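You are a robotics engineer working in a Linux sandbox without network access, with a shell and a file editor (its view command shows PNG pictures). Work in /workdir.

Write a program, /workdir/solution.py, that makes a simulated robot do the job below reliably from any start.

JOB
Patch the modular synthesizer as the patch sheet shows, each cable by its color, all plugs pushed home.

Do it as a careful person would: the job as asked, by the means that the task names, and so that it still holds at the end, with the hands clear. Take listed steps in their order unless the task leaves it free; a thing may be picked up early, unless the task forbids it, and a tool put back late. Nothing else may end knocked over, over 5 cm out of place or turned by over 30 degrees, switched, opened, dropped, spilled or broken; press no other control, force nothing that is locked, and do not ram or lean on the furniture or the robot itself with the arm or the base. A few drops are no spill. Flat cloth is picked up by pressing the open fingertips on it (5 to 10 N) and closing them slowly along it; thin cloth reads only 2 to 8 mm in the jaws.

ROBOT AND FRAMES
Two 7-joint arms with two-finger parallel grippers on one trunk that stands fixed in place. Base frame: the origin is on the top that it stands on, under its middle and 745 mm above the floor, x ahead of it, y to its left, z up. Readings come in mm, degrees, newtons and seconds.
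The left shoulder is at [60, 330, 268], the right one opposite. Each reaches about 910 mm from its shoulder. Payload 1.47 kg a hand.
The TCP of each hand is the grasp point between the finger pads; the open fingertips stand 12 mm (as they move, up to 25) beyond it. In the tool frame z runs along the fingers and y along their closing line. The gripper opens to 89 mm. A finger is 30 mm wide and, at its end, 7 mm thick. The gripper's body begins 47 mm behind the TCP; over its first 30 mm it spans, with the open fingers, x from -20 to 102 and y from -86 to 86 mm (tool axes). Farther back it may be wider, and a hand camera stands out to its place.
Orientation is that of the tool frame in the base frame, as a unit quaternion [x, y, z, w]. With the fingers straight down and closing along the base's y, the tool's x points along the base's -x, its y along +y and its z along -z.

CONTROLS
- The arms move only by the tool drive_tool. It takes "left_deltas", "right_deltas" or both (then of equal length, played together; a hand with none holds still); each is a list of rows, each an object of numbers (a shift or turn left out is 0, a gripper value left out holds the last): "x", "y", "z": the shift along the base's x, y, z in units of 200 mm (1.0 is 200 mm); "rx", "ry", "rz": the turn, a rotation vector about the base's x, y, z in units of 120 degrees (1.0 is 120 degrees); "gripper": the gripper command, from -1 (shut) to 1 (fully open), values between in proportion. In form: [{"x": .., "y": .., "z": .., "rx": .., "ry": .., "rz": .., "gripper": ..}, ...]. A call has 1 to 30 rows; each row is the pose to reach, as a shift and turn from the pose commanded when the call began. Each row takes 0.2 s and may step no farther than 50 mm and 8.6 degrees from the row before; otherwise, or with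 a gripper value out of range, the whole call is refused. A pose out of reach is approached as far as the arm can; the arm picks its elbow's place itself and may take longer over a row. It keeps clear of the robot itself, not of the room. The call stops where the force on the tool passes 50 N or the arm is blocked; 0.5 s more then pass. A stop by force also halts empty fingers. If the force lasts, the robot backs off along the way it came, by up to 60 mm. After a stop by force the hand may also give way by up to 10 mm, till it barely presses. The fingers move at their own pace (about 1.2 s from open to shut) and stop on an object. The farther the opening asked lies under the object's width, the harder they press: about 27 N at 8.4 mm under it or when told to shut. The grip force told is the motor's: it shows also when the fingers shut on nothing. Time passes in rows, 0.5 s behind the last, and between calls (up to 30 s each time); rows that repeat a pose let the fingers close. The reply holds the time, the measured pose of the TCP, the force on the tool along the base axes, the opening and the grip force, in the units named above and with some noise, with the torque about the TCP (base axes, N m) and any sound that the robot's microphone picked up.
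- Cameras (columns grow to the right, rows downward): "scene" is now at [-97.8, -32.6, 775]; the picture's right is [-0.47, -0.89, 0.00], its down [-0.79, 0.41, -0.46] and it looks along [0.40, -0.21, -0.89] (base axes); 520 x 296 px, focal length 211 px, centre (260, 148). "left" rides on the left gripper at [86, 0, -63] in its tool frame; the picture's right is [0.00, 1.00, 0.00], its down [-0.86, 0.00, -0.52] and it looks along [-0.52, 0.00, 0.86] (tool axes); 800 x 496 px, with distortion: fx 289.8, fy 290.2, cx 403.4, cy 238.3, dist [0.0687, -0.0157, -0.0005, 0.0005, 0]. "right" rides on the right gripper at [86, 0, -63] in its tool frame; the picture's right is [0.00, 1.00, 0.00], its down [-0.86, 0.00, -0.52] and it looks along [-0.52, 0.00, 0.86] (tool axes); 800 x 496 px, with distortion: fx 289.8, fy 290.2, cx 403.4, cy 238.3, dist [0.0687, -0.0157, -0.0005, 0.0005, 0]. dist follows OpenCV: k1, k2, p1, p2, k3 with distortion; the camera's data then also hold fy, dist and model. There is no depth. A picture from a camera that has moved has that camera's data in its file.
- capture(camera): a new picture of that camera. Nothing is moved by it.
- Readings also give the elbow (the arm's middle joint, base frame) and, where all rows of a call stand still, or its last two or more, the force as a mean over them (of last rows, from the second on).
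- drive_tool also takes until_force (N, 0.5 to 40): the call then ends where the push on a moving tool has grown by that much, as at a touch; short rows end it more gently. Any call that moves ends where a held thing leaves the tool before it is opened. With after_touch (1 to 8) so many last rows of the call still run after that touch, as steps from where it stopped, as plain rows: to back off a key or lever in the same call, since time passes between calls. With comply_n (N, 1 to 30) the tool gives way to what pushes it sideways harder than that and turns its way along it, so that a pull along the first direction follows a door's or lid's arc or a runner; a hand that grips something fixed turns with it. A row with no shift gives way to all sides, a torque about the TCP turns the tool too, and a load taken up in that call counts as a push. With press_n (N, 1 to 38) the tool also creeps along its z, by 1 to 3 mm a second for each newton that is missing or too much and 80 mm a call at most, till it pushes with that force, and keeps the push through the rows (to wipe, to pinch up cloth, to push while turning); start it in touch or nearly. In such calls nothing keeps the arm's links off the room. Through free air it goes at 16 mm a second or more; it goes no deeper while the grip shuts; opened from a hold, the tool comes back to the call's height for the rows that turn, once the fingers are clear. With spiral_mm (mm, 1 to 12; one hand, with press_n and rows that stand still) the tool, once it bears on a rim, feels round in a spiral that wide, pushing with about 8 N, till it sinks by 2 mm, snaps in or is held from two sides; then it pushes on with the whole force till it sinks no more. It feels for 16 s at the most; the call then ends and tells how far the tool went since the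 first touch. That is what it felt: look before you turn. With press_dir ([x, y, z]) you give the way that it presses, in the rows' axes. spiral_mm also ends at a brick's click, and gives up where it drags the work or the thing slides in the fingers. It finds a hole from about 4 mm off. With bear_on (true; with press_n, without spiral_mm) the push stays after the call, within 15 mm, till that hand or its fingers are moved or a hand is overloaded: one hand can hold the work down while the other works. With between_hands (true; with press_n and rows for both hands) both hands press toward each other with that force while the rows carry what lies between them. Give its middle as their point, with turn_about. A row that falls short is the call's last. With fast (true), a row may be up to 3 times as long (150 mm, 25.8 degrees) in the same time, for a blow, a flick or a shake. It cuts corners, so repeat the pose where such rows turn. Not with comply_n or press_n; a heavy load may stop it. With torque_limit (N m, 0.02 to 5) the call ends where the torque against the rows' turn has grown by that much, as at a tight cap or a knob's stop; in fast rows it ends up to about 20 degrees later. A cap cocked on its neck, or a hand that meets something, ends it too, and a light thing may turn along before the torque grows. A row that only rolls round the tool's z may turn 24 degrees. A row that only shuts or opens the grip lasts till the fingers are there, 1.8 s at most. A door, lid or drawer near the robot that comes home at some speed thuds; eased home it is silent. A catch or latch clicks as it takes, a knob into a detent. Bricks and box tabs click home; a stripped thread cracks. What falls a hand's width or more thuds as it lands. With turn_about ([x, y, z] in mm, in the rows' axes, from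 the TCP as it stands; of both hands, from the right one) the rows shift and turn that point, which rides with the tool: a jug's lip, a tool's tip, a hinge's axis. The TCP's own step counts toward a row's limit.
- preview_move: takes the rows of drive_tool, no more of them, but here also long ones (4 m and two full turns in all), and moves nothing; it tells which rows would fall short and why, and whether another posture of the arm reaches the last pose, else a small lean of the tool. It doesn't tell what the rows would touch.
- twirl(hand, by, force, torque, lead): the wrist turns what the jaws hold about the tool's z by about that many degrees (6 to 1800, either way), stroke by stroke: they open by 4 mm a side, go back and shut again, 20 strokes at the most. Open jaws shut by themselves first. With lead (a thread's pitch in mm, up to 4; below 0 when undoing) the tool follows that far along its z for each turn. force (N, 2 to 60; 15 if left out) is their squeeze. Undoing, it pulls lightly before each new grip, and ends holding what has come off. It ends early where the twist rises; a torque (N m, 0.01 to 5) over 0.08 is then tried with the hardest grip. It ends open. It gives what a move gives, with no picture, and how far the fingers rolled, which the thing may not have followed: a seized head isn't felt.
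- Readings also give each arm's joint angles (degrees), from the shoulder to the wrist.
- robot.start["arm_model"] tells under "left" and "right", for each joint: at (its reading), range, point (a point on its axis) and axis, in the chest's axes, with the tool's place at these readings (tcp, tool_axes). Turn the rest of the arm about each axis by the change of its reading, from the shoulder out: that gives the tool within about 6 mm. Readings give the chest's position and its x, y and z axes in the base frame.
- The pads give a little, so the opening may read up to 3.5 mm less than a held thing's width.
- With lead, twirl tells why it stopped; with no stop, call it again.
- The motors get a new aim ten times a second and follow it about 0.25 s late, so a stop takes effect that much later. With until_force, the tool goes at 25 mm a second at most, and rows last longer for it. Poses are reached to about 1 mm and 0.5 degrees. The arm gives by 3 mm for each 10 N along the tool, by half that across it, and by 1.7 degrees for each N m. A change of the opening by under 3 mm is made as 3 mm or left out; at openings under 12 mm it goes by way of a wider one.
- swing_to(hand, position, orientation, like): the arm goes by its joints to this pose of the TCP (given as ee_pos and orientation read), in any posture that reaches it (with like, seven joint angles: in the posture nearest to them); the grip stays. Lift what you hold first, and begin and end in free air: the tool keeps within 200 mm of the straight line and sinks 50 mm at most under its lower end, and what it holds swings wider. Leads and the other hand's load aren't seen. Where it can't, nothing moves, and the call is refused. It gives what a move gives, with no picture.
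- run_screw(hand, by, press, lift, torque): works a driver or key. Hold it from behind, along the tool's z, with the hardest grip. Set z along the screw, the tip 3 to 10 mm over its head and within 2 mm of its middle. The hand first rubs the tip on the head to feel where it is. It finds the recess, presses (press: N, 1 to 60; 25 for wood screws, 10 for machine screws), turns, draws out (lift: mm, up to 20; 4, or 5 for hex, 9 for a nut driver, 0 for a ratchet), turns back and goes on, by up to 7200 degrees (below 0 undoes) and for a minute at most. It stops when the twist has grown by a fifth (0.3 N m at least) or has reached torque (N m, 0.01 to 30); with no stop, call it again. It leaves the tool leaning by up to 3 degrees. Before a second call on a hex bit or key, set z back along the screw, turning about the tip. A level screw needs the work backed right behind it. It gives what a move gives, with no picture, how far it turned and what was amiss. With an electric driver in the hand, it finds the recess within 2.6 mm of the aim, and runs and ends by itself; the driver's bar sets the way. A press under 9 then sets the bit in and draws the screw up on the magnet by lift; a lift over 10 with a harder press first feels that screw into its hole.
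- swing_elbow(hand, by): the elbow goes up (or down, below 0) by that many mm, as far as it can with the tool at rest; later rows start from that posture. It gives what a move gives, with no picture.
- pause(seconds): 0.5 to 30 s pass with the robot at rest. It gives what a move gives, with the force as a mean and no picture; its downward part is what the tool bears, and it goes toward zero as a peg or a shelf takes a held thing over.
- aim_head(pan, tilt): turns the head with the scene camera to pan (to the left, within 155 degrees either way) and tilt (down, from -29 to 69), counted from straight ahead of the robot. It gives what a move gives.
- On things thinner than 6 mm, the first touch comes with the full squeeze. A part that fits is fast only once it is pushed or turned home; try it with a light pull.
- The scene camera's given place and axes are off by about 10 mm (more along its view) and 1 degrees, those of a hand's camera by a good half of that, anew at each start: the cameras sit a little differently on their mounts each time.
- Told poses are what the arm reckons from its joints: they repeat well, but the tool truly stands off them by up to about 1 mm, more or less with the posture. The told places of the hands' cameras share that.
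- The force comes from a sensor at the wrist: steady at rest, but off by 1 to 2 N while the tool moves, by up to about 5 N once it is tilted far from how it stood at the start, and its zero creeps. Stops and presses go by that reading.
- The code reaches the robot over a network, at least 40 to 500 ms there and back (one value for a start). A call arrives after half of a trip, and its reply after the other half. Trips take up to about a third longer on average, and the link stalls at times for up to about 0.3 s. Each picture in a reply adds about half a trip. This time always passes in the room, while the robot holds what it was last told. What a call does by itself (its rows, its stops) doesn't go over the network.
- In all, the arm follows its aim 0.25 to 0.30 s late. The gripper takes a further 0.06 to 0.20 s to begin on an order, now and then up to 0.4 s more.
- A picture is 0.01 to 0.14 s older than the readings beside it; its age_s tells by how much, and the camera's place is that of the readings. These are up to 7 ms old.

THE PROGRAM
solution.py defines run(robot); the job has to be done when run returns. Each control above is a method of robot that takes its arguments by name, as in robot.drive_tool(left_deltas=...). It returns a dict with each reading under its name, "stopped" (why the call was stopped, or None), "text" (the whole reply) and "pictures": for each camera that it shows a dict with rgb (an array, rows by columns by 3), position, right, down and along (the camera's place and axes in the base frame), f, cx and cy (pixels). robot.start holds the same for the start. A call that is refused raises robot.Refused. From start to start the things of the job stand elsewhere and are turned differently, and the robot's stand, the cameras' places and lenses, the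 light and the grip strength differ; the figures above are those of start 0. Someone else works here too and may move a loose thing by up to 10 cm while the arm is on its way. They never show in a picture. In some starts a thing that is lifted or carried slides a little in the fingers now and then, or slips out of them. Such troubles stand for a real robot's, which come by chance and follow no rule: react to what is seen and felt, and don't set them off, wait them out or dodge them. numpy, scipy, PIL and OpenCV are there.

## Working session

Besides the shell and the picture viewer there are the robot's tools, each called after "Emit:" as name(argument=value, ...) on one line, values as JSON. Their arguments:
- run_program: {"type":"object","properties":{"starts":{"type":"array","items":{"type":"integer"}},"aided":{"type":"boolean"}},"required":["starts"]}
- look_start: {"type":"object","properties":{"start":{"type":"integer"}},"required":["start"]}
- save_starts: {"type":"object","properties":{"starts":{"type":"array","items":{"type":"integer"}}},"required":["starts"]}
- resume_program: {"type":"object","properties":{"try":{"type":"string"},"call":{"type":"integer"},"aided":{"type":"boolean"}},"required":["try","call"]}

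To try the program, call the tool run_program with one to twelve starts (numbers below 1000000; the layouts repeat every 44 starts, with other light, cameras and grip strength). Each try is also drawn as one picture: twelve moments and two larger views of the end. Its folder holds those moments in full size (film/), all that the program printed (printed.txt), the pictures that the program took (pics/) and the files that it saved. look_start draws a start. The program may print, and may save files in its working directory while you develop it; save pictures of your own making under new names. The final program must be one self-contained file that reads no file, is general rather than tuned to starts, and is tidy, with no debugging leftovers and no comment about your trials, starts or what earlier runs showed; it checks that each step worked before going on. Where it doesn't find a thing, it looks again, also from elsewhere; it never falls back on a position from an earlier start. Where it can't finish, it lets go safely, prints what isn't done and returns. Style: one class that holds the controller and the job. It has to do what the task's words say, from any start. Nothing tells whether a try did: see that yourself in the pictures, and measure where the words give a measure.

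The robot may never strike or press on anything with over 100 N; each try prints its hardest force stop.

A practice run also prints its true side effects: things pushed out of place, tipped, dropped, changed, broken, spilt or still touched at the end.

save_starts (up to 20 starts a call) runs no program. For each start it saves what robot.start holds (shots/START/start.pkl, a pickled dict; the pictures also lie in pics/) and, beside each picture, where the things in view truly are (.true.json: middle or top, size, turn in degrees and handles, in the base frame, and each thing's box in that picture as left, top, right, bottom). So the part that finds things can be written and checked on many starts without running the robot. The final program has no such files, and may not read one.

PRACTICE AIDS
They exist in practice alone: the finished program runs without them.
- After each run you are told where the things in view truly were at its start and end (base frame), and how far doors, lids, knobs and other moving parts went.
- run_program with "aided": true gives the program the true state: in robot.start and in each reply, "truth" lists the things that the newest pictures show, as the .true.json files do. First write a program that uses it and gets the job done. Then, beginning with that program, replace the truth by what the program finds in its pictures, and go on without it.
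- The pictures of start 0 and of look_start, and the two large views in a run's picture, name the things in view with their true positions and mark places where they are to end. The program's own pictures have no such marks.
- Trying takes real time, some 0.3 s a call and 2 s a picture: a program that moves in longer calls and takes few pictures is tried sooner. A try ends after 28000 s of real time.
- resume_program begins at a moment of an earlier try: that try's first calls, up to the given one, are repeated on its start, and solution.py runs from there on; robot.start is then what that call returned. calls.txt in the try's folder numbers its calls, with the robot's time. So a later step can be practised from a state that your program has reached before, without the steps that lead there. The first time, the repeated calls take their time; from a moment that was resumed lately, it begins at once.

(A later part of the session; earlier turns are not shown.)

```bash
cd /workdir && sed -n 420,900p dev/core.py
```

```text
def plug_guesses(views, colour, middle):
    """Where the views agree on something of a lying plug's colour and shape; best first."""
    spots, patch = lattice(210, 330, 1.5), lattice(30, 30, 1.5)
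    kernels = []
    for yaw in range(0, 360, 15):
        local = patch * np.exp(-1j * np.radians(yaw))
        back, aside = 14 - local.real, abs(local.imag)
        radius = np.interp(back, [-1, 0, BARREL, BARREL + 1, BARREL + BOOT, 42], [0, 5, 5, 4, 2.5, 2])
        inside = (aside < radius) & (back < 42)
        around = ~inside & (aside < radius + 5) & (back > -7) & (back < BARREL + BOOT)
        kernels.append((yaw, (inside / inside.sum() - around / around.sum()).astype(np.float32)))
    guesses = []
    for height in (RADIUS, BOARD_Z + RADIUS, 25, 36, 48, PANEL_Z + RADIUS):
        level = plane([*middle[:2], height])
        layers = np.array([sample(view, stain(view, colour), on_plane(level, spots)) for view in views])
        seen = np.isfinite(layers).sum(0)
        image = (np.nansum(layers, 0) / np.maximum(seen, 2)).astype(np.float32)
        scores = np.array([cv2.filter2D(image, -1, kernel) for _, kernel in kernels])
        score = scores.max(0)
        for i, j in np.argwhere((score == cv2.dilate(score, np.ones((7, 7)))) & (score > 0.36)):
            axis = turn(kernels[scores[:, i, j].argmax()][0])[:, 0]
            guesses.append((score[i, j], on_plane(level, spots[i, j]) + 14 * axis, axis))
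    return [guess[1:] for guess in sorted(guesses, key=lambda guess: -guess[0])]


class Patcher:
    """Drives the robot through the job. A step that goes wrong raises RuntimeError."""

    def __init__(self, robot):
        self.robot = robot
        self.reading = robot.start
        self.yaw = {"left": -180.0, "right": -180.0}
        self.shoulder = (np.array(robot.start["chest position"])
                         + robot.start["arm_model"]["right"]["point"][0])
        self.mount = {"left": np.zeros(6), "right": np.zeros(6)}
        self.white = {"left": np.ones(3), "right": np.ones(3)}
        self.shell = hand_shell(PLUG_OPENING)
        self.sheet = None
        self.panel = None
        self.patch = {}
        self.plugged = {}
        self.snapped = set()
        self.home = set()
        self.vain_pushes = Counter()
        self.balks = Counter()
        self.rakes = Counter()
        self.last_seen = {}
        self.rests = {}
        self.missed = []
        self.poor_stations = []
        self.held = None
        self.off_centre = []

    # ---- the arms

    def pose(self, hand="right"):
        axes = Rotation.from_quat(self.reading[hand + "_orientation"]).as_matrix()
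        angles = Rotation.from_matrix(axes * [1, -1, -1]).as_euler("ZYX", degrees=True)
        angles[0] = self.yaw[hand] + wrap(angles[0] - self.yaw[hand])
        return np.array([*self.reading[hand + "_ee_pos"], *angles])

    def force(self):
        return np.array(self.reading["right_contact_force"])

    def drive(self, rows, hand="right", **options):
        self.reading = self.robot.drive_tool(**{hand + "_deltas": rows}, **options)
        return self.reading

    def rows(self, poses, hand="right"):
        here = self.pose(hand)
        rows, twist = [], np.zeros(3)
        for pose in poses:
            short = Rotation.from_matrix(tool_axes(pose) @ tool_axes(here).T).as_rotvec(degrees=True)
            twist = min(short, short - 360 * unit(short + 1e-9), key=lambda way: np.linalg.norm(way - twist))
            values = np.concatenate([(pose[:3] - here[:3]) / 200, twist / 120])
            rows.append(dict(zip(("x", "y", "z", "rx", "ry", "rz"), values.tolist())))
        return rows

    def path(self, goals, stride, sweep, hand="right"):
        poses = [self.pose(hand)]
        for goal in goals:
            way = goal - poses[-1]
            count = max(np.linalg.norm(way[:3]) / stride, np.linalg.norm(way[3:]) / sweep, 1)
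            poses += list(np.linspace(poses[-1], goal, int(np.ceil(count)) + 1)[1:])
        return poses[1:]

    def move(self, *goals, hand="right", stride=40.0, tolerance=4.0, **options):
        """Go through the poses in free air and make sure of having arrived."""
        poses = self.path(goals, stride, 7.5, hand)
        for first in range(0, len(poses), 22):
            leg = poses[first:first + 22]
            start = self.pose(hand)
            stopped = self.drive(self.rows(leg, hand), hand, **options)["stopped"]
            reached = self.reading[hand + "_ee_pos"]
            passed = [start, *leg] if stopped else leg[-1:]
            self.yaw[hand] = min(passed, key=lambda pose: np.linalg.norm(pose[:3] - reached))[3]
            miss = abs(self.pose(hand) - leg[-1]).max()
            if stopped or miss > (tolerance if leg[-1] is poses[-1] else 6):
                raise RuntimeError(f"the {hand} hand didn't get there ({stopped or 'out of reach'})")

    def feel(self, goal, force, stride=2.0):
        """Go toward the pose till something is touched; tell whether it was."""
        rows = self.rows(self.path([goal], stride, 7.5))
        return bool(self.drive(rows[:30], until_force=force)["stopped"])

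    def nudge(self, shift):
        return self.drive(self.rows([self.pose() + [*shift, 0, 0, 0]]))

    def grip(self, opening, hand="right"):
        self.drive([{"gripper": 2 * opening / FULL_OPENING - 1}], hand)

    def reachable(self, *goals):
        reply = self.robot.preview_move(right_deltas=self.rows(self.path(goals, 400, 60)))
        return "fall short" not in reply["text"]

    def wound(self, pose):
        """The pose with its yaw in the wrist's range; None if the arm can hardly take it."""
        wrist = pose[:3] - WRIST_BACK * tool_axes(pose)[:, 2] - self.shoulder
        twist = wrap(pose[3] - bearing(wrist))
        folded = np.hypot(np.hypot(*wrist[:2]) - WRIST_ASIDE, wrist[2]) < WRIST_NEAREST
        if folded or abs(twist) > 172:
            return None
        return make_pose(pose[:3], bearing(wrist) + twist, pose[4])

    def route(self, goal):
        """Poses that lead up, over the synthesizer with the hand upright, and down to the goal."""
        here = self.pose()
        above_here, above_goal = (make_pose([*pose[:2], max(pose[2], TRAVEL_Z)], *pose[3:5])
                                  for pose in (here, goal))
        if abs(goal[3] - here[3]) < 50 and abs(goal[4] - here[4]) < 50:
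            return [above_here, above_goal, goal]
        upright = []
        for pose, share in ((here, 0.3), (goal, 0.7)):
            x, y = here[:2] + share * (goal[:2] - here[:2])
            upright.append(make_pose([max(x, self.shoulder[0] + 205), y, max(goal[2], 230)], pose[3], 0))
        return [above_here, *upright, above_goal, goal]

    def travel(self, goal, **options):
        self.move(*self.route(goal), **options)

    def unwind(self):
        """Bring the arm back to its plain posture, if it can, once the upper arm has turned far round."""
        joints, pose = self.reading["right_joint angles"], self.pose()
        if abs(joints[2]) > 80:
            heading = bearing(pose[:3] - self.shoulder)
            with suppress(self.robot.Refused):
                self.reading = self.robot.swing_to(
                    hand="right", position=self.reading["right_ee_pos"],
                    orientation=self.reading["right_orientation"],
                    like=[heading, -15, 0, joints[3], 0, joints[5], heading - pose[3]])

    # ---- the cameras

    def look(self, hand="right"):
        picture = self.robot.capture(camera=hand)["pictures"][hand]
        axes = np.column_stack([picture["right"], picture["down"], picture["along"]])
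        view = SimpleNamespace(
            rgb=picture["rgb"].astype(np.float32), white=self.white[hand], stains={},
            told=(np.array(picture["position"], float), Rotation.from_matrix(axes).as_matrix()),
            focal=np.array([picture["f"], picture.get("fy", picture["f"])]),
            centre=np.array([picture["cx"], picture["cy"]]), dist=picture.get("dist", np.zeros(5)))
        self.place_camera(view, self.mount[hand])
        view.hidden = self.finger_mask(view, hand)
        return view

    @staticmethod
    def place_camera(view, mount):
        place, axes = view.told
        view.place = place + axes @ mount[:3]
        view.axes = axes @ Rotation.from_rotvec(mount[3:], degrees=True).as_matrix()

    def finger_mask(self, view, hand):
        pose, opening = self.pose(hand), self.reading[hand + "_opening"]
        inner, end = opening / 2 + 0.5, PAD_END + 1 - 12 * (opening / FULL_OPENING) ** 2
        outline = np.array([(x, inner + aside, z) for x in (-PAD_HALF_WIDTH, PAD_HALF_WIDTH)
                            for aside, z in ((0, end), (10, end), (0, -45), (55, -45))])
        mask = np.zeros(view.rgb.shape[:2], np.uint8)
        for side in (1, -1):
            corners = project(view, pose[:3] + (outline * [1, side, 1]) @ tool_axes(pose).T)
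            cv2.fillConvexPoly(mask, cv2.convexHull(np.round(corners).astype(np.int32)), 1)
        return mask > 0

    # ---- finding things

    def read_sheet(self):
        """Read the patch from the sheet's diagram, till two views of it agree."""
        self.move(make_pose([*self.pose("left")[:2], 380], -180, 0), hand="left")
        readings = []
        for x, y, tilt in ((300, -130, 25), (320, -220, 25), (330, -40, 25), (270, -200, 15),
                           (260, 20, 15), (350, -150, 32)):
            self.move(make_pose([x, y, 380], -180, tilt), hand="left", tolerance=40)
            patch = self.read_diagram(self.look("left"))
            if patch and patch in readings:
                self.patch = patch
                break
            readings.append(patch)
        self.move(make_pose([330, 400, 400], -100, 0), hand="left", tolerance=40)
        if not self.patch:
            raise RuntimeError("the patch sheet can't be read")

    def read_diagram(self, view):
        layouts = []
        for yaw in range(-24, 25, 6):
            frame = plane(SHEET_AREA, yaw, SHEET_LEAN - 90)
            marks = find_dots(view, frame, lattice(140, 460, 1.0))
            layouts.append(match_layout(view, frame, marks, 0.3, 400))
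        if not any(layouts):
            return None
        layout = max(filter(None, layouts), key=lambda layout: layout.score)
        view.white = colour_cast(view, layout)
        spots = [layout.found.get(k, layout.gain * jack + layout.shift) for k, jack in enumerate(JACKS)]
        discs = on_plane(layout.frame, np.array(spots)[:, None] + lattice(3, 3, 1.5).ravel())
        dots = sample(view, np.where(view.hidden[..., None], np.nan, balanced(view)), discs).mean(1)
        patch = {}
        for jack, (hue, saturation, _) in enumerate(cv2.cvtColor(dots[None], cv2.COLOR_RGB2HSV)[0]):
            if saturation > 0.3:
                patch.setdefault(max(COLOURS, key=lambda colour: hue_margin(hue, colour)), []).append(jack)
        if not np.isfinite(dots).all() or any(len(jacks) != 2 for jacks in patch.values()):
            return None
        middle = view.place + (on_plane(layout.frame, layout.shift) - view.place) / abs(layout.gain)
        self.sheet = plane(middle, layout.frame.yaw)
        return patch

    def sight_panel(self, view):
        """The panel's layout in the view; once known, it is sought less than two modules away."""
        frame, within = (self.panel, 112) if self.panel else (plane(PANEL_AREA), 400)
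        return match_layout(view, frame, find_rings(view, frame, lattice(190, 210 + within / 2, 0.5)),
                            0.15, within)

    def calibrate(self):
        """Find the panel and, from its jacks seen from three sides, how the camera sits."""
        self.panel = None
        for x, y, yaw in ((275, -400, -90), (300, -300, 0), (280, -520, -90), (300, -150, 0)):
            self.travel(make_pose([x, y, 230], yaw, 0))
            view = self.look()
            layout = self.sight_panel(view)
            if layout and len(layout.found) >= 8:
                break
        else:
            raise RuntimeError("the synthesizer isn't found")
        self.panel = plane(on_plane(layout.frame, layout.shift), np.angle(layout.gain, True))
        self.white["right"] = view.white = colour_cast(view, layout)
        sightings = [(view, layout)]
        for spot, z, yaw, tilt in ((25 - 60j, 135, -85, 0), (20, 130, 0, 30), (40, 150, 0, 5),
                                   (25 + 60j, 135, 85, 0)):
            point = [max(on_plane(self.panel, spot)[0], 285), on_plane(self.panel, spot)[1], z]
            self.move(make_pose(point, yaw, tilt), tolerance=20)
            view = self.look()
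            sightings.append((view, self.sight_panel(view)))
        sightings = [(view, list(layout.found),
                      project(view, on_plane(layout.frame, list(layout.found.values()))))
                     for view, layout in sightings if layout and len(layout.found) >= 6]

        def misfit(guess):
            errors = [guess[4:7] / 7, guess[7:] / 0.6, [(guess[2] - PANEL_Z) / 0.4]]
            for view, jacks, pixels in sightings:
                self.place_camera(view, guess[4:])
                seen = project(view, on_plane(plane(guess[:3], guess[3]), JACKS[jacks]))
                errors.append((seen - pixels).ravel() / 0.5)
            return np.concatenate(errors)

        fit = least_squares(misfit, [*self.panel.origin, self.panel.yaw, *np.zeros(6)], loss="soft_l1")
        if len(sightings) < 3 or np.median(abs(fit.fun)) > 2.5:
            raise RuntimeError("the views of the synthesizer disagree")
        self.panel, self.mount["right"] = plane(fit.x[:3], fit.x[3]), fit.x[4:]

    def track_panel(self, view):
        """Follow the synthesizer, should it have been moved; tell whether it was."""
        layout = self.sight_panel(view)
        if not layout or len(layout.found) < 5 or layout.score < 11:
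            return False
        marks = on_plane(layout.frame, list(layout.found.values()))
        moved = np.median(abs(in_plane(self.panel, marks) - JACKS[list(layout.found)])) > 4
        if moved:
            self.panel = plane(on_plane(self.panel, layout.shift),
                               self.panel.yaw + np.angle(layout.gain, True))
        return moved

    def review(self, views, colour, jack):
        """End the step if the views show the plug to have come out of the jack, or to have stayed in it."""
        frame = plane(on_plane(self.panel, JACKS[jack]), self.panel.yaw)
        barrel = frame.origin + np.arange(10, 26, 2)[None, :, None] * UP
        shares = np.array([sample(view, stain(view, colour), barrel).mean() for view in views])
        shares = shares[np.isfinite(shares)]
        if len(shares) < 2:
            return
        if jack in self.plugged and shares.max() < 0.15:
            if any((abs(find_rings(view, frame, lattice(14, 14, 0.5))) < 3).any() for view in views):
                self.note_empty(jack)
                raise RuntimeError(f"the {colour} plug has come out of {JACK_NAMES[jack]}")
        elif jack not in self.plugged and shares.min() > 0.5:
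            plug = self.fit_standing(views, colour, jack)
            if plug.views >= 2 and plug.quality > 0.75:
                self.plugged[jack] = colour
                raise RuntimeError(f"a {colour} plug has stayed in {JACK_NAMES[jack]}")

    def fit_standing(self, views, colour, jack):
        return fit_plug(views, colour, on_plane(self.panel, JACKS[jack], 2.0), -UP, [5, 2, 0.3, 1, 1],
                        upward=self.panel.axes[:, 0])

    def note_empty(self, jack):
        del self.plugged[jack]
        self.snapped.discard(jack)
        self.home.discard(jack)

    def vantage(self, aside, z, out=0.0):
        x, y, _ = on_plane(self.panel, 40 + 1j * aside)
        return make_pose([max(x, 280) + out, y, z], 0, 0)

    def look_from(self, poses):
        """Views from the poses, beginning at the nearer end, with the fingers out of the way."""
        if abs(poses[-1][1] - self.pose()[1]) < abs(poses[0][1] - self.pose()[1]):
            poses = poses[::-1]
        views = []
        for pose in poses:
            self.travel(pose, tolerance=15)
            if self.reading["right_opening"] < FULL_OPENING - 10:
                self.grip(FULL_OPENING)
            self.unwind()
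            views.append(self.look())
        self.track_panel(min(views, key=lambda view: abs(view.place[1] - self.panel.origin[1])))
        for colour, jacks in self.patch.items():
            for jack in jacks:
                self.review(views, colour, jack)
        return views

    def overview(self):
        """Look over the whole board and note roughly where along it each colour lies."""
        views = self.look_from([self.vantage(aside, 270) for aside in (-250, 0, 270)])
        spots = lattice(130, 520, 3.0) + 30
        points = on_plane(plane([*self.panel.origin[:2], 25], self.panel.yaw), spots)
        for colour in self.patch:
            thin = [cv2.morphologyEx(np.nan_to_num(sample(view, stain(view, colour), points)),
                                     cv2.MORPH_TOPHAT, np.ones((7, 7))) > 0.5 for view in views]
            along = np.convolve(np.sum(thin, (0, 1)), np.hanning(41), "same")
            self.last_seen[colour] = spots[0, along.argmax()].imag
        return views

    def find_plugs(self, colour, search):
        """Yield the colour's loose plugs, place by place, first where it was last seen."""
        first = self.last_seen[colour]
        others = sorted(range(-330, 421, 150), key=lambda aside: abs(aside - first))
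        for aside in [first] + others[:search]:
            aside = np.clip(aside, -370, 370)
            middle = self.vantage(aside, 200, -35 if abs(aside) > 200 else 45)
            views = self.look_from([self.vantage(aside - 65, 185), middle, self.vantage(aside + 65, 185)])
            yield self.pick_out(views, colour)

    def pick_out(self, views, colour):
        """The loose plugs of the colour that the views show; best first."""
        def in_line(middle, other):
            return any(np.linalg.norm(np.cross(unit(other - view.place), middle - other)) < 7
                       for view in views)

        taken = [on_plane(self.panel, JACKS[jack], height) for jack, other in self.plugged.items()
                 for height in (8, 18, 28) if other == colour]
        fits, tried = [], []
        for front, axis in plug_guesses(views, colour, self.pose()[:3]):
            if len(tried) < 10 and all(np.linalg.norm(front - other) > 8 for other in tried):
                tried.append(front)
                plug = fit_plug(views, colour, front, axis, [10, 10, 15, 20, 25])
                fits.append(plug)
                if plug.quality > 0.6:
                    fits.append(fit_plug(views, colour, *reversed_ends(plug), [10, 10, 15, 20, 25]))
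        plugs = []
        for plug in sorted(fits, key=lambda plug: -plug.quality - 0.05 * plug.views):
            middle = barrel_middle(plug)
            known = any(in_line(middle, other) or np.linalg.norm(middle - other) < 12 for other in taken)
            if plug.views >= 2 and plug.quality > 0.75 and not known:
                plugs.append(settle(views, plug))
                taken += [plug.front - back * plug.axis for back in (4, 13, 22, 31)]
        return plugs[:2]

    # ---- planning

    def ground(self, points, margin, standing):
        """The height of what is under the points, grown by the margin, with plugs in those jacks."""
        spots = in_plane(self.panel, points)
        x, y = spots.real, abs(spots.imag)
        case = (x > CASE_FRONT - margin) & (x < CASE_BACK + margin) & (y < CASE_SIDE + margin)
        height = np.where(case, np.where(y > PANEL_SIDE - margin, CHEEK_Z, PANEL_Z), BOARD_Z)
        height[abs(spots[..., None] - KNOBS).min(-1) < 11 + margin] = KNOB_Z + 2
        for jack in standing:
            gap = abs(spots - JACKS[jack]) - margin
            height[gap < RADIUS] = PANEL_Z + UNSEATED + BARREL
            height[gap < 3] = PANEL_Z + UNSEATED + BARREL + BOOT + 4
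        height[np.hypot(points[..., 0] - 20, points[..., 1]) < 85 + margin] = np.inf
        spots = in_plane(self.sheet, points)
        slope = self.sheet.origin[2] + (spots.real + 25) / np.tan(np.radians(SHEET_LEAN))
        return np.maximum(height, np.where(abs(spots.imag) < 240, np.minimum(slope, 290), 0))

    def is_clear(self, pose, margin, floor, standing):
        """Whether the hand fits there; its fingertips may touch what lies below the floor."""
        points = pose[:3] + self.shell @ tool_axes(pose).T
        ground = self.ground(points, margin, standing)
        return ((points[:, 2] > ground) | (ground < floor)).all()

    def grasp_pose(self, plug, grasp, also=()):
        """The pose in which the pads reach round the plug; None if the hand can't get there."""
        plug = swung(plug, grasp.skew)
        tilt = grasp.lean - 90 + pitch(plug)
        across = turn(bearing(plug.axis), pitch(plug))[:, 2]
        point = plug.front - grasp.back * plug.axis + (pad_reach(90 - grasp.lean) - 8) * across
        point[2] = max(point[2], underside(plug) + pad_reach(tilt))
        pose = self.wound(make_pose(point, bearing(plug.axis) + 180 * grasp.flip,
                                    -tilt if grasp.flip else tilt))
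        if pose is None or tilt < -64:
            return None
        floor = max(underside(plug), BOARD_Z) + grasp.spare
        return pose if self.is_clear(pose, 3, floor, [*self.plugged, *also]) else None

    def choose(self, plugs, grasps):
        """A plug and a grasp for it that the arm can make and that hasn't failed twice."""
        def misses(plug):
            return sum(np.linalg.norm(plug.front - front) < 12 for front in self.missed)

        for allowed in (0, 1):
            for grasp in grasps:
                for plug in plugs:
                    pose = self.grasp_pose(plug, grasp) if misses(plug) == allowed else None
                    if pose is not None and self.reachable(*self.route(pose)):
                        return plug, grasp
        return None

    def lying(self, station):
        """The plug as it comes to lie at the station: the cable draws it round toward the jack."""
        shift, way = drawn_round(station.way, np.sign(station.span), station.floor)
        middle = np.array([*on_plane(self.panel, station.tip + shift)[:2], station.floor + RADIUS])
        axis = -turn(self.panel.yaw + np.angle(way, True))[:, 0]
        return SimpleNamespace(front=middle + BARREL / 2 * axis, axis=axis)

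    def stations(self, views, colour, jacks):
        """Places for the cable's loose plug while the other is in one of the jacks; best first.

        The plug's tip is set down at a spot, and the cable is laid from there in a U that
        starts out in the given way and spans the distance to the jack.
        """
        def room_at(free, shift, way):
            room = cv2.distanceTransform(free.astype(np.uint8), cv2.DIST_L2, 5) * step
            places = (shift + np.array([-22, 0, 22, 45]) * way) / step
            return np.min([np.roll(room, (-round(place.real), -round(place.imag)), (0, 1))
                           for place in places], 0)[::3, ::2].ravel()

        step = 3.0
        spots = lattice(150, 450, step) + 30
        tips = spots[::3, ::2].ravel()
        on_board = ((spots.real > BOARD_FRONT) & (spots.real < BOARD_BACK)
                    & (spots.imag > BOARD_RIGHT) & (spots.imag < BOARD_LEFT))
        colours = [vividness(view, colour) for view in views]
        options = []
        for floor in (BOARD_Z, PANEL_Z):
            points = on_plane(plane([*self.panel.origin[:2], floor + 2], self.panel.yaw), spots)
            level = (self.ground(points, 0, [*self.plugged, *jacks]) == floor) & on_board
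            clutter = np.fmin.reduce([sample(view, image, points) for view, image in zip(views, colours)])
            for way, side in product((1 + 0j, -1 + 0j), (1, -1)):
                to_edge = room_at(level, *drawn_round(way, side, floor))
                to_clutter = room_at(~(level & (clutter > 0.5)), *drawn_round(way, side, floor))
                for jack in jacks:
                    reach = (JACKS[jack] - tips) / way
                    cost = (2 * np.maximum(26 - to_edge, 0) + 2.5 * np.maximum(50 - to_clutter, 0)
                            + 0.6 * np.maximum(abs(side * reach.imag - 145) - 20, 0)
                            + 0.4 * np.maximum(abs(reach.real - 45) - 35, 0) + 30 * (way.real < 0)
                            + sum(0.7 * np.maximum(30 - abs(tips - poor), 0) for poor in self.poor_stations))
                    good = (to_edge > 12) & (abs(side * reach.imag - 170) < 70)
                    options += [SimpleNamespace(tip=tips[k], way=way, span=reach[k].imag, floor=floor,
                                                jack=jack, cost=cost[k]) for k in np.flatnonzero(good)]
        return sorted(options, key=lambda station: station.cost)

    def laying_poses(self, station, offset):
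        """The hand's way while it lays the cable, whose lower tip hangs at that offset."""
        touch = station.floor - offset[2]
        legs = ((0, HANG_Z), (0, touch + 25), (0, touch), (140, touch - 155),
                (140 + 1j * (station.span - 45 * np.sign(station.span)), max(station.floor + 145, TRAVEL_Z)))
        return [make_pose([*(on_plane(self.panel, station.tip + leg * station.way) - offset)[:2], z],
                          self.panel.yaw, 0) for leg, z in legs]

    def plan_station(self, views, colour, jacks):
        """The best station at which the plug can be taken even if it comes to lie a little off."""
        def risk(station):
            poses = self.laying_poses(station, np.array([-50, 0, -370]))
```

```bash
cd /workdir && sed -n 900,1403p dev/core.py
```

```text
            poses = self.laying_poses(station, np.array([-50, 0, -370]))
            if not all(self.is_clear(pose, 10, 0, self.plugged) for pose in poses):
                return np.inf
            plug = self.lying(station)
            strays = [swung(plug, yaw) for yaw in (0, 0, 12, -12, 24, -24)]
            strays += [SimpleNamespace(front=plug.front + [x, y, 0], axis=plug.axis)
                       for x, y in ((12, 0), (-12, 0), (0, 14), (0, -14), (0, 26), (0, -26))]
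            ranks = [next((rank for rank, grasp in enumerate(PATCHING_GRASPS)
                           if self.grasp_pose(stray, grasp, [station.jack]) is not None), 30)
                     for stray in strays]
            return 0.7 * sum(ranks)

        best, tried = SimpleNamespace(tip=None, cost=300), []
        for station in self.stations(views, colour, jacks):
            if station.cost > best.cost or len(tried) > 150:
                break
            if all(abs(station.tip - other.tip) > 10 or station.jack != other.jack for other in tried):
                tried.append(station)
                station.cost += risk(station)
                best = min(best, station, key=lambda option: option.cost)
        return best

    def bringing(self, point, pose):
        """The pose shifted so that a point between the pads, not the TCP, comes to its place.

        The middle between the pads is taken to be where the camera has shown the held pins.
        """
        shift = tool_axes(pose) @ (point + np.array([0, np.median(self.off_centre or 0), 0]))
        return pose - [*shift, 0, 0, 0]

    def upright_pose(self, point, yaw):
        """The pose that holds the plug upright with its barrel's front at the point."""
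        tilt = np.degrees(np.arctan2(self.held.axis[0], self.held.axis[2]))
        return self.bringing(self.held.front, make_pose(point, yaw, tilt))

    def clear_pose(self, jack, pose_at, lead=0.0):
        """Of the poses for working at the jack, given by their yaw, one clear of the other plugs.

        The hand comes in from its camera's side over the lead. After a balk it comes another way.
        """
        others = set(self.plugged) - {jack}
        clear = []
        for margin, yaw in product((5, 2, -2), self.panel.yaw + np.array([0, 15, -15, 30, -30, 45, -45])):
            pose = pose_at(yaw)
            if yaw not in clear and self.wound(pose) is not None and all(
                    self.is_clear(drawn_back(pose, way), margin, PANEL_Z + 1, others)
                    for way in {0, lead / 2, lead}):
                clear.append(yaw)
        return pose_at(clear[self.balks[jack] % len(clear)] if clear else self.panel.yaw)

    # ---- handling

    def take(self, plug, grasp):
        """Look at the plug from close by, lower the fingertips round it and shut them."""
        self.missed.append(plug.front)
        self.rests.pop(plug.colour, None)
        self.grip(PLUG_OPENING + 13)
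        self.travel(raised(self.grasp_pose(plug, grasp), 35))
        view = self.look()
        seen, reversal = (fit_plug([view], plug.colour, *ends, [6, 6, 0.03, 10, 0.1])
                          for ends in ((plug.front, plug.axis), reversed_ends(plug)))
        if seen.quality < max(0.6, reversal.quality):
            raise RuntimeError(f"the {plug.colour} plug isn't as it seemed")
        if self.grasp_pose(seen, grasp) is None and np.linalg.norm(seen.front - plug.front) < 2:
            seen = plug
        pose = self.grasp_pose(seen, grasp)
        if pose is None:
            raise RuntimeError(f"the {plug.colour} plug has moved out of reach")
        seen = swung(seen, grasp.skew)
        self.grip(PLUG_OPENING + abs(grasp.skew) / 3)
        self.move(raised(pose, 22), raised(pose, 11))
        if self.feel(raised(pose, -4), 3.0, stride=1.5):
            surplus = self.pose()[2] - pad_reach(pose[4]) - underside(seen)
            if self.pose()[2] - pose[2] > grasp.spare + 0.5:
                raise RuntimeError(f"something lies beside the {plug.colour} plug")
            if abs(surplus) < 2.5:
                seen.front[2] += surplus
            self.nudge(0.7 * UP)
        self.grip(0)
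        self.note_held(plug.colour, seen.front, seen.axis)
        self.move(raised(self.pose(), 30), stride=10)
        self.check_hold()
        self.missed.pop()

    def note_held(self, colour, front, axis):
        """Note the plug that the fingers have just shut on, in the tool frame."""
        pose = self.pose()
        front, axis = (np.array([front - pose[:3], axis]) @ tool_axes(pose)) * [1, 0, 1]
        self.held = SimpleNamespace(colour=colour, front=front, axis=unit(axis), as_taken=(front, unit(axis)))
        self.check_hold()

    def check_hold(self):
        if not 8 < self.reading["right_opening"] < 11.5:
            raise RuntimeError(f"the {self.held.colour} plug isn't in the fingers")

    def see_held(self, views, after_miss):
        """Note how the views, of which the last is the hand's present one, show the plug to be held.

        A lean counts only if the plug, once turned by it, agrees with the views.
        """
        def seen(front, axis):
            for _ in range(2):
                ahead, aside, lean = see_pin(views, pose[:3] + axes @ front, axes @ axis, self.off_centre)
                front = front + ahead * axis
            return front, aside, lean

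        held, pose = self.held, self.pose()
        axes = tool_axes(pose)
        front, aside, lean = seen(*held.as_taken)
        held.front, held.axis = front, held.as_taken[1]
        if lean is not None and abs(lean) > 4.5:
            axis = turn(0, lean) @ held.axis
            front, _, lean = seen(front + 19 * (axis - held.axis), axis)
            if lean is not None and abs(lean) < 6:
                held.front, held.axis = front, axis
        unsure = lean is None or abs(lean) >= 6
        if (after_miss and unsure) or not 0 < held.axis[0] < np.sin(np.radians(56)):
            raise RuntimeError(f"the {held.colour} plug may have turned in the fingers")
        self.off_centre.append(aside)

    def hanging_tip(self):
        """Where the tip of the cable's other plug hangs, from the TCP of the upright hand."""
        axes = tool_axes(make_pose([0, 0, 0], self.panel.yaw, 0))
        leaving = -axes @ self.held.axis
        drop = CABLE + PIN + BARREL + BOOT - 10 - 0.32 * np.degrees(np.arcsin(leaving[2]))
        side = -np.sign(self.held.axis[0]) * axes[:, 0]
        return axes @ boot_end(self.held) + 30 * side - drop * UP

    def lay_out(self, other_end, station):
        """Lift the cable till it hangs free and lay its other plug down at the station."""
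        here = self.pose()
        top = make_pose([max(other_end[0], 230), other_end[1], HANG_Z], here[3], 0)
        self.move(make_pose([*here[:2], TRAVEL_Z], *here[3:5]), top, tolerance=40, until_force=7)
        self.check_hold()
        over, near, *poses = self.laying_poses(station, self.hanging_tip())
        self.move(over, stride=25, tolerance=40)
        self.unwind()
        self.check_hold()
        self.note_laid(station)
        self.move(near, stride=12, tolerance=15)
        self.move(*poses, stride=14, tolerance=15)
        self.rests[self.held.colour] = poses[-1]
        self.check_hold()

    def note_laid(self, station):
        self.last_seen[self.held.colour] = in_plane(self.panel, self.lying(station).front).imag
        self.poor_stations.append(station.tip)

    def carry(self, jack, other_jack):
        """Bring the cable's second plug to its jack, leaving the slack away from the other jacks."""
        here = self.pose()
        ends = JACKS[[jack, other_jack]]
        between = 1j * ends.imag.mean()
        in_front = ends.real.min() < 0
        near = on_plane(self.panel, ends[1])[:2]
        pull = (near - here[:2]) * max(1 - 190 / np.linalg.norm(near - here[:2]), 0)
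        x, y, _ = on_plane(self.panel, between + (0 if in_front else 80))
        turning = [max(x, self.shoulder[0] + 205), y, 250]
        self.move(make_pose([*here[:2], max(here[2], 125)], *here[3:5]),
                  make_pose([*(here[:2] + pull), TRAVEL_Z], *here[3:5]),
                  make_pose(turning, here[3], 0), until_force=7, tolerance=15)
        if in_front:
            slack = ((between - 70, 215, 30), (1j * ends[0].imag - 70, 165, 30))
        else:
            slack = ((between + 130, 190, 10), (ends[0] + 85, 165, 18))
        poses = [make_pose([*on_plane(self.panel, spot)[:2], z], self.panel.yaw, tilt)
                 for spot, z, tilt in slack]
        self.move(make_pose(turning, self.panel.yaw, 0), *poses, stride=20, tolerance=15)
        self.check_hold()

    def let_go(self):
        self.grip(PLUG_OPENING)
        self.held = None
        pose = self.pose()
        self.move(pose + [*(-25 * tool_axes(pose)[:, 2] + 30 * UP), 0, 0, 0], stride=15, tolerance=10)

    def put_down(self):
        """Lower the held plug till it or the fingers touch something, and let go of it."""
        for _ in range(4):
            pose = self.pose()
            if self.feel(raised(pose, max(-150, pad_reach(pose[4]) - pose[2])), 3.0, stride=5):
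                self.nudge(UP)
                break
        self.let_go()

    def aim(self, view, jack):
        """Where the view shows the jack to be, going by its neighbours if it is covered."""
        frame = plane(on_plane(self.panel, JACKS[jack]), self.panel.yaw)
        marks = find_rings(view, frame, lattice(62, 112, 0.25)) + JACKS[jack]
        offsets = [(abs(spot - JACKS[jack]), mark - spot) for spot in JACKS for mark in marks
                   if abs(mark - spot) < 6]
        if not offsets:
            return frame.origin
        weights = [1 / (distance + 8) ** 2 for distance, _ in offsets]
        return on_plane(frame, np.average([offset for _, offset in offsets], weights=weights))

    def cover(self, views, point):
        """The spots round the jack on which all views show a cable."""
        spots = lattice(14, 14, 1.0)
        points = on_plane(plane(point, self.panel.yaw), spots, 2.0)
        shown = np.fmin.reduce([sample(view, vividness(view), points) for view in views])
        return spots[(shown > 0.5) & (abs(spots) < 14)]

    def rake(self, jack, point, yaw, spots):
        """Sweep a cable that lies on the spots away from the jack with the pin, each time another way."""
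        def pose_at(spot):
            return self.upright_pose(on_plane(frame, spot, PIN + 1), yaw)

        def has_room(spots):
            return ((self.ground(on_plane(frame, spots), 6, self.plugged) <= PANEL_Z).all()
                    and all(self.is_clear(pose_at(spot), 1, PANEL_Z + 1, self.plugged) for spot in spots))

        frame = plane(point, self.panel.yaw)
        way = np.sqrt(-np.sum((spots - spots.mean()) ** 2) + 1e-6)
        way *= (np.sign((spots.mean() / way).real) or 1) / abs(way) * (-1) ** (self.rakes[jack] // 2)
        swerves = np.exp(1j * np.radians([0, 25, -25, 50, -50, 70, -70, 90, -90]) * (-1) ** self.rakes[jack])
        self.rakes[jack] += 1
        bend = 11 * way
        ends = [bend + length * way * swerve for length in (36, 24, 12) for swerve in swerves]
        end = next((end for end in ends if has_room(np.linspace(bend, end, 7)[1:])), 14 * way)
        start = pose_at(spots.mean() - 9 * way)
        self.move(raised(start, 15), raised(start, 5), stride=10)
        self.feel(raised(start, -4), 2.5, stride=1.5)
        lift = self.pose()[2] + 1.2 - start[2]
        self.nudge(1.2 * UP)
        if not self.feel(raised(pose_at(bend), lift), 3.0):
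            self.feel(raised(pose_at(end), lift), 3.0)
        self.move(raised(self.pose(), 22), stride=10)

    def sight_jack(self, jack, after_miss):
        """Bring the held plug over the jack and clear that; give the pose that would seat the plug."""
        def over(point):
            return self.clear_pose(jack, lambda yaw: self.upright_pose(point + UNSEATED * UP, yaw))[3]

        for sweep in range(5):
            point = on_plane(self.panel, JACKS[jack])
            yaw = over(point)
            aside = np.copysign(20, self.pose()[1] - point[1]) * turn(yaw)[:, 1]
            views = []
            for share, height, tilt in ((1, 55, 18), (0.5, 45, 12), (-0.4, 34, 24), (0, 24, 30)):
                pose = self.upright_pose(point + (PIN + height) * UP + share * aside, yaw)
                self.move(make_pose(pose[:3], yaw, tilt), stride=15, tolerance=8)
                views.append(self.look())
            self.check_hold()
            if self.track_panel(views[0]):
                self.move(raised(self.pose(), 40))
                continue
            self.see_held(views, after_miss)
            point = self.aim(views[-1], jack)
            spots = self.cover(views, point)
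            if (abs(spots) < 5.5).sum() <= 6 or sweep == 4:
                return self.upright_pose(point, over(point))
            self.rake(jack, point, over(point), spots)
        raise RuntimeError("the synthesizer doesn't stay in place")

    def set_pin(self, jack, seated, offset):
        """Lower the pin that far off the jack and feel round for it; tell whether it is in.

        A pin that is in resists being moved sideways even when it no longer presses down.
        """
        def depth():
            self.note_snap(jack)
            return seated[2] + PIN - self.pose()[2]

        seated = drawn_back(seated, offset)
        self.move(raised(seated, PIN + 10), raised(seated, PIN + 4), stride=10)
        unloaded = self.force()[2]
        if not self.feel(raised(seated, -4), 5.0, stride=1.2):
            return False
        if -2.5 < depth() < 4.5:
            self.drive([{}] * 3, press_n=7, press_dir=[0, 0, -1], spiral_mm=3.5)
        if not 4.5 <= depth() < PIN + 4:
            return False
        self.nudge(0.3 * max(self.force()[2] - unloaded, 0) * UP)
        aside = turn(seated[3])[:, 1]
        forces = []
        for shift in (2, -4, 2):
            self.nudge(shift * aside)
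            forces.append(self.force() @ aside)
        return forces[1] - forces[0] > 4.3

    def plug_in(self, jack):
        """Set the held plug's pin into the jack, as far as it goes with a light push.

        The camera sees least well how far the tip is from it, so the search goes that way.
        """
        for misses, offset in enumerate((0, -3, 3, 0)):
            is_in = self.set_pin(jack, self.sight_jack(jack, misses > 0), offset)
            self.check_hold()
            if is_in:
                self.plugged[jack] = self.held.colour
                self.grip(PLUG_OPENING)
                self.held = None
                return
            self.move(raised(self.pose(), 25), stride=10)
        self.balks[jack] += 1
        raise RuntimeError(f"the pin doesn't find {JACK_NAMES[jack]}")

    def note_snap(self, jack):
        if "snap" in str(self.reading.get("heard")):
            self.snapped.add(jack)

    def pinch(self, jack, height):
        """Shut the fingertips, at that height, on the plug in the jack; give their opening."""
        def pose_at(yaw):
            return self.bringing([0, 0, PAD_END], make_pose(point, yaw, 28))

        point = on_plane(self.panel, JACKS[jack], height)
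        lead = 0 if np.linalg.norm(pose_at(self.pose()[3])[:3] - self.pose()[:3]) < 45 else 22
        pose = self.clear_pose(jack, pose_at, lead)
        self.balks[jack] += 1
        if lead:
            self.grip(PLUG_OPENING + 5)
            self.travel(raised(drawn_back(pose, lead), 45))
            self.move(drawn_back(pose, lead), stride=10, until_force=6)
        self.move(pose, stride=6, until_force=6)
        self.balks[jack] -= 1
        self.grip(0)
        if self.reading["right_opening"] < 2:
            self.note_empty(jack)
            self.vain_pushes[jack] += 1
            raise RuntimeError(f"there is no plug in {JACK_NAMES[jack]}")
        return self.reading["right_opening"]

    def push_home(self, jack):
        """Shut the fingers on the plug's boot and push till it has snapped in and goes no farther.

        The arm gives way sideways under the push, which would jam the pin, so it is steered back.
        """
        boot = BARREL + 5 + (0 if jack in self.snapped else UNSEATED)
        unloaded = self.force()
        if self.pinch(jack, boot) > 8.6:
            self.grip(PLUG_OPENING)
            self.pinch(jack, boot + 5)
        self.vain_pushes[jack] += 1
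        start, sliding, enough = self.pose(), 0.0, FIRM_PUSH
        middle = start[:2].copy()
        for _ in range(22):
            middle += 0.12 * (self.force() - unloaded)[:2]
            stopped = self.nudge([*(0.8 * (middle - self.pose()[:2])), -2.0])["stopped"]
            sliding = max(sliding, self.force()[2])
            if jack not in self.snapped:
                self.note_snap(jack)
                enough = min(sliding + 10, FIRM_PUSH) if jack in self.snapped else FIRM_PUSH
            if self.force()[2] > enough or stopped or self.pose()[2] < start[2] - 22:
                break
        self.nudge(self.force()[2] * (0.25 * UP + 0.1 * turn(start[3])[:, 0]))
        self.let_go()
        if not self.is_seated(jack):
            raise RuntimeError(f"the plug in {JACK_NAMES[jack]} isn't home")
        self.home.add(jack)
        self.vain_pushes[jack] = 0

    def is_seated(self, jack):
        """See from the side whether the barrel is down on the panel; if it is hidden, go by ear.

        A cable may hide the barrel's foot, so a plug that snapped and was pushed again may seem higher.
        """
        point = on_plane(self.panel, JACKS[jack])
        allowed = 3.5 if jack in self.snapped and self.vain_pushes[jack] > 1 else 1.2
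        gaps = []
        for aside in (0, 28, -28):
            self.move(make_pose(on_plane(self.panel, JACKS[jack] + 25 + 1j * aside, 95), self.panel.yaw, 35))
            plug = self.fit_standing([self.look()], self.plugged[jack], jack)
            if plug.quality > 0.75:
                gaps.append(plug.front[2] - point[2])
                if gaps[-1] < allowed:
                    return True
        if gaps and min(gaps) > 4:
            self.snapped.discard(jack)
        return not gaps and jack in self.snapped

    def draw_out(self, jack):
        """Take the plug out of the jack again."""
        self.pinch(jack, 16)
        front = on_plane(self.panel, JACKS[jack], 0 if jack in self.snapped else UNSEATED)
        self.note_held(self.plugged[jack], front, -UP)
        self.move(raised(self.pose(), 30), stride=4, tolerance=8)
        self.check_hold()
        self.note_empty(jack)

    # ---- the job

    def find_station(self, colour, jacks):
        station = self.plan_station(self.overview(), colour, jacks)
        if station.tip is None:
            raise RuntimeError(f"there is no room for the {colour} cable")
        return station

    def first_end(self, colour):
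        """Take either plug, lay the other one out, and set the first into its jack."""
        station = self.find_station(colour, self.patch[colour])
        for plugs in self.find_plugs(colour, 6):
            choice = self.choose(plugs, PATCHING_GRASPS) or self.choose(plugs, CARRYING_GRASPS)
            if choice:
                break
        else:
            raise RuntimeError(f"no {colour} plug can be taken")
        plug, grasp = choice
        self.take(plug, grasp)
        self.lay_out(next((other.front for other in plugs if other is not plug), plug.front), station)
        if grasp in PATCHING_GRASPS:
            self.plug_in(station.jack)
            self.let_go()
        else:
            self.put_down()

    def second_end(self, colour, jack, first_jack):
        """Patch the cable's loose plug; if it lies badly, lay it out anew."""
        plugs = next(filter(None, self.find_plugs(colour, 2)), [])
        if choice := self.choose(plugs, PATCHING_GRASPS):
            self.take(*choice)
            self.poor_stations = []
            self.rests[colour] = self.pose()
            self.carry(jack, first_jack)
            self.plug_in(jack)
            self.push_home(jack)
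        elif not self.move_aside(colour, plugs, first_jack):
            station = self.find_station(colour, self.patch[colour])
            self.draw_out(first_jack)
            self.lay_out(plugs[0].front if plugs else self.pose()[:3], station)
            self.plug_in(station.jack)
            self.let_go()

    def move_aside(self, colour, plugs, jack):
        """Carry the loose plug of a cable that is in the jack to a station; tell whether it went."""
        station = self.find_station(colour, [jack])
        goals = {grasp: self.grasp_pose(self.lying(station), grasp) for grasp in CARRYING_GRASPS}
        choice = self.choose(plugs, [grasp for grasp, goal in goals.items() if goal is not None])
        if choice:
            self.take(*choice)
            self.note_laid(station)
            self.travel(raised(goals[choice[1]], 25), until_force=7)
            self.put_down()
        return bool(choice)

    def advance(self, colour):
        """Take the next step with the cable."""
        first, second = sorted(self.patch[colour],
                               key=lambda jack: (jack not in self.plugged, jack not in self.home))
        if first not in self.plugged:
            self.first_end(colour)
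        elif second not in self.plugged:
            self.second_end(colour, second, first)
        else:
            if self.vain_pushes[second] >= 2:
                self.vain_pushes[second] = 0
                self.draw_out(second)
                self.plug_in(second)
            self.push_home(second)

    def attempt(self, step, *arguments):
        """Take the step; if it goes wrong, say so and free the hand. Tell whether it went well."""
        try:
            step(*arguments)
            return True
        except (RuntimeError, self.robot.Refused) as trouble:
            print(f"Setback: {trouble}.")
        for remedy in (self.release, self.rise):
            try:
                remedy()
            except (RuntimeError, self.robot.Refused) as trouble:
                print(f"Setback: {trouble}.")
        return False

    def release(self):
        """Lay a held plug down, if it can be done where that cable's loose end last had room."""
        held, self.held = self.held, None
        if held is not None and 3 < self.reading["right_opening"] < 11.5:
            if held.colour in self.rests:
                with suppress(RuntimeError):
                    self.travel(self.rests.pop(held.colour), until_force=7, tolerance=15)
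            self.put_down()
        self.grip(PLUG_OPENING)

    def rise(self):
        pose = self.pose()
        self.move(make_pose([*pose[:2], max(pose[2], TRAVEL_Z)], *pose[3:5]), tolerance=50)

    def is_done(self, colour):
        return self.home.issuperset(self.patch[colour])

    def run(self):
        if not all(any(self.attempt(step) for _ in range(3)) for step in (self.read_sheet, self.calibrate)):
            print("Not done: no cable is patched.")
            return
        # From the panel's middle outward, and a front jack before plugs stand behind it.
        order = sorted(self.patch, key=lambda colour: min(abs(jack.imag) + jack.real / 2
                                                          for jack in JACKS[self.patch[colour]]))
        for _ in range(2):
            for colour, _ in product(order, range(10)):
                if not self.is_done(colour):
                    self.attempt(self.advance, colour)
            self.attempt(self.overview)
            if all(map(self.is_done, order)):
                print("All cables are patched and pushed home.")
                return
        for colour in order:
            for jack in set(self.patch[colour]) - self.home:
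                print(f"Not done: the {colour} cable isn't home in {JACK_NAMES[jack]}.")


def run(robot):
    Patcher(robot).run()
```

```bash
cd /workdir && cat dev/core.py dev/log.py > solution.py && python3 -c "import solution" && cat dev/log.py
```

```text
import pickle as _pk, traceback as _tb, time as _time
np.set_printoptions(suppress=True, linewidth=220, precision=1)
_LOG = open('log.txt', 'w')
def _log(*a): print(*a, file=_LOG, flush=True)
def _short(v):
    if isinstance(v, SimpleNamespace):
        return '{' + ' '.join(f'{k}={_short(x)}' for k, x in vars(v).items() if k in ('colour', 'front', 'axis', 'quality', 'views', 'change', 'origin', 'yaw', 'tip', 'way', 'floor', 'jack', 'cost')) + '}'
    if isinstance(v, np.ndarray): return str(np.round(v, 3).tolist()) if v.shape == (3,) and abs(np.linalg.norm(v) - 1) < 1e-3 else str(v)
    if isinstance(v, (list, tuple)): return '(' + ', '.join(map(_short, v)) + ')'
    if isinstance(v, complex): return f'{v:.1f}'
    if isinstance(v, float): return f'{v:.2f}'
    return str(v)
class _Robot:
    def __init__(s, r): s.r = r; s.Refused = r.Refused; s.start = r.start; s.n = 0; s.pics = 0; s.last = r.start; s.truth = None
    def __getattr__(s, name):
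        def call(**k):
            rep = getattr(s.r, name)(**k); s.n += 1
            if name == 'capture':
                s.pics += 1; s.truth = rep.get('truth')
                _log(f'   #{s.n} PIC {s.pics} {k["camera"]}')
                _pk.dump(dict({a: b for a, b in rep['pictures'][k['camera']].items() if a != 'rgb'}, truth=s.truth, state={a: b for a, b in s.last.items() if a not in ('pictures', 'arm_model', 'truth')}), open(f'p{s.n}.pkl', 'wb'))
            elif name == 'preview_move':
                if 'short' in rep['text']: _log(f'   #{s.n} preview', rep['text'][29:130])
            else:
                s.last = rep
                if rep['time_s'] > _TMAX: raise KeyboardInterrupt('time')
                h = 'left' if 'left_deltas' in k else 'right'
                e = Rotation.from_matrix(Rotation.from_quat(rep[h + '_orientation']).as_matrix() * [1, -1, -1]).as_euler('ZYX', degrees=True)
                _log(f'   #{s.n} t{rep["time_s"]:.0f} {h[0]}{len(k.get(h+"_deltas",[]))}', np.array(rep[h + '_ee_pos']), e, 'F', np.array(rep[h + '_contact_force']), 'o', rep[h + '_opening'], 'q', np.round(rep[h + '_joint angles']).astype(int).tolist(), {a: b for a, b in k.items() if 'deltas' not in a} or '', (rep['stopped'] or '').replace('stopped in row', 'STOP').replace('(right hand): ', '')[:110], rep.get('heard') or '')
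            return rep
        return call
def _traced(name):
    f = getattr(Patcher, name)
    def g(s, *a, **k):
        if name in _ENTER: _log('>', name, _short([x for x in a if not hasattr(x, 'rgb') and not (isinstance(x, list) and x and hasattr(x[0], 'rgb')) and not (isinstance(x, np.ndarray) and x.dtype == complex)]))
        if name == 'see_held': _Q[1] = []
        r = f(s, *a, **k)
        if name == 'track_panel':
            if r: _log('!! panel moved', _short(s.panel))
            return r
        if name != 'see_held' and (r is not None or name not in _ENTER): _log('<', name, '' if name == 'overview' else (len(r), int((abs(r) < 7).sum())) if name == 'cover' else _short(r))
        if name == 'calibrate': _log('  panel', _short(s.panel), 'mount', np.round(s.mount['right'], 2).tolist(), 'white', s.white['right'].round(2).tolist())
        if name == 'overview': _log('  seen', {c: int(y) for c, y in s.last_seen.items()})
        if name == 'take': _log('  held', _short(s.held))
        if name == 'see_held': _log('< see_held', _short(SimpleNamespace(colour=s.held.colour, front=s.pose()[:3] + tool_axes(s.pose()) @ s.held.front, axis=tool_axes(s.pose()) @ s.held.axis, quality=_Q[0])), 'raw lean ' + ','.join('%.0f' % x for x in _Q[1]) + ' y %.1f' % s.off_centre[-1])
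        if name in ('pick_out', 'see_held', 'is_seated') and s.robot.truth:
            c = a[1] if name == 'pick_out' else s.held.colour if s.held else s.plugged.get(a[0])
            _log('  truth', [(t['centre'], t['yaw'], t['tilt']) for t in s.robot.truth if t['name'] == f'{c} synth plug'])
        return r
    setattr(Patcher, name, g)
_ENTER = ('advance', 'set_pin', 'take', 'lay_out', 'carry', 'plug_in', 'release', 'push_home', 'rake', 'draw_out', 'put_down', 'take_cable', 'note_empty', 'move_aside')
for _n in _ENTER + ('calibrate', 'overview', 'pick_out', 'plan_station', 'see_held', 'aim', 'is_seated', 'cover', 'track_panel'):
    if hasattr(Patcher, _n): _traced(_n)
_fp = fit_plug
def fit_plug(views, colour, front, axis, sigma, **k):
    r = _fp(views, colour, front, axis, sigma, **k)
    if len(views) == 1 and sigma[-1] != 0.5: _log('  fit', _short(r))
    return r
_Q = [0, []]; _pl = see_pin
def see_pin(*a):
    r = _pl(*a); _Q[1].append(99 if r[2] is None else r[2]); _Q[0] = r[0]
    return r
def print(*a, _p=print, **k):
    _p(*a, **k)
    if 'file' not in k: _p('!!', *a, file=_LOG, flush=True)
    _N[0] += 'file' not in k and 'Setback' in str(a)
    if 'file' not in k and _N[0] > _MAX: raise KeyboardInterrupt('too many setbacks')
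_N = [0]; _MAX = 5; _TMAX = 1900
def run(robot):
    p = Patcher(_Robot(robot))
    try: p.run()
    except KeyboardInterrupt as e: _log('ABORT', e)
    except Exception:
        _log(_tb.format_exc()); raise
    finally:
        _pk.dump({k: v for k, v in vars(p).items() if k in ('mount', 'white', 'panel', 'sheet', 'patch', 'plugged')}, open('state.pkl', 'wb'))
```

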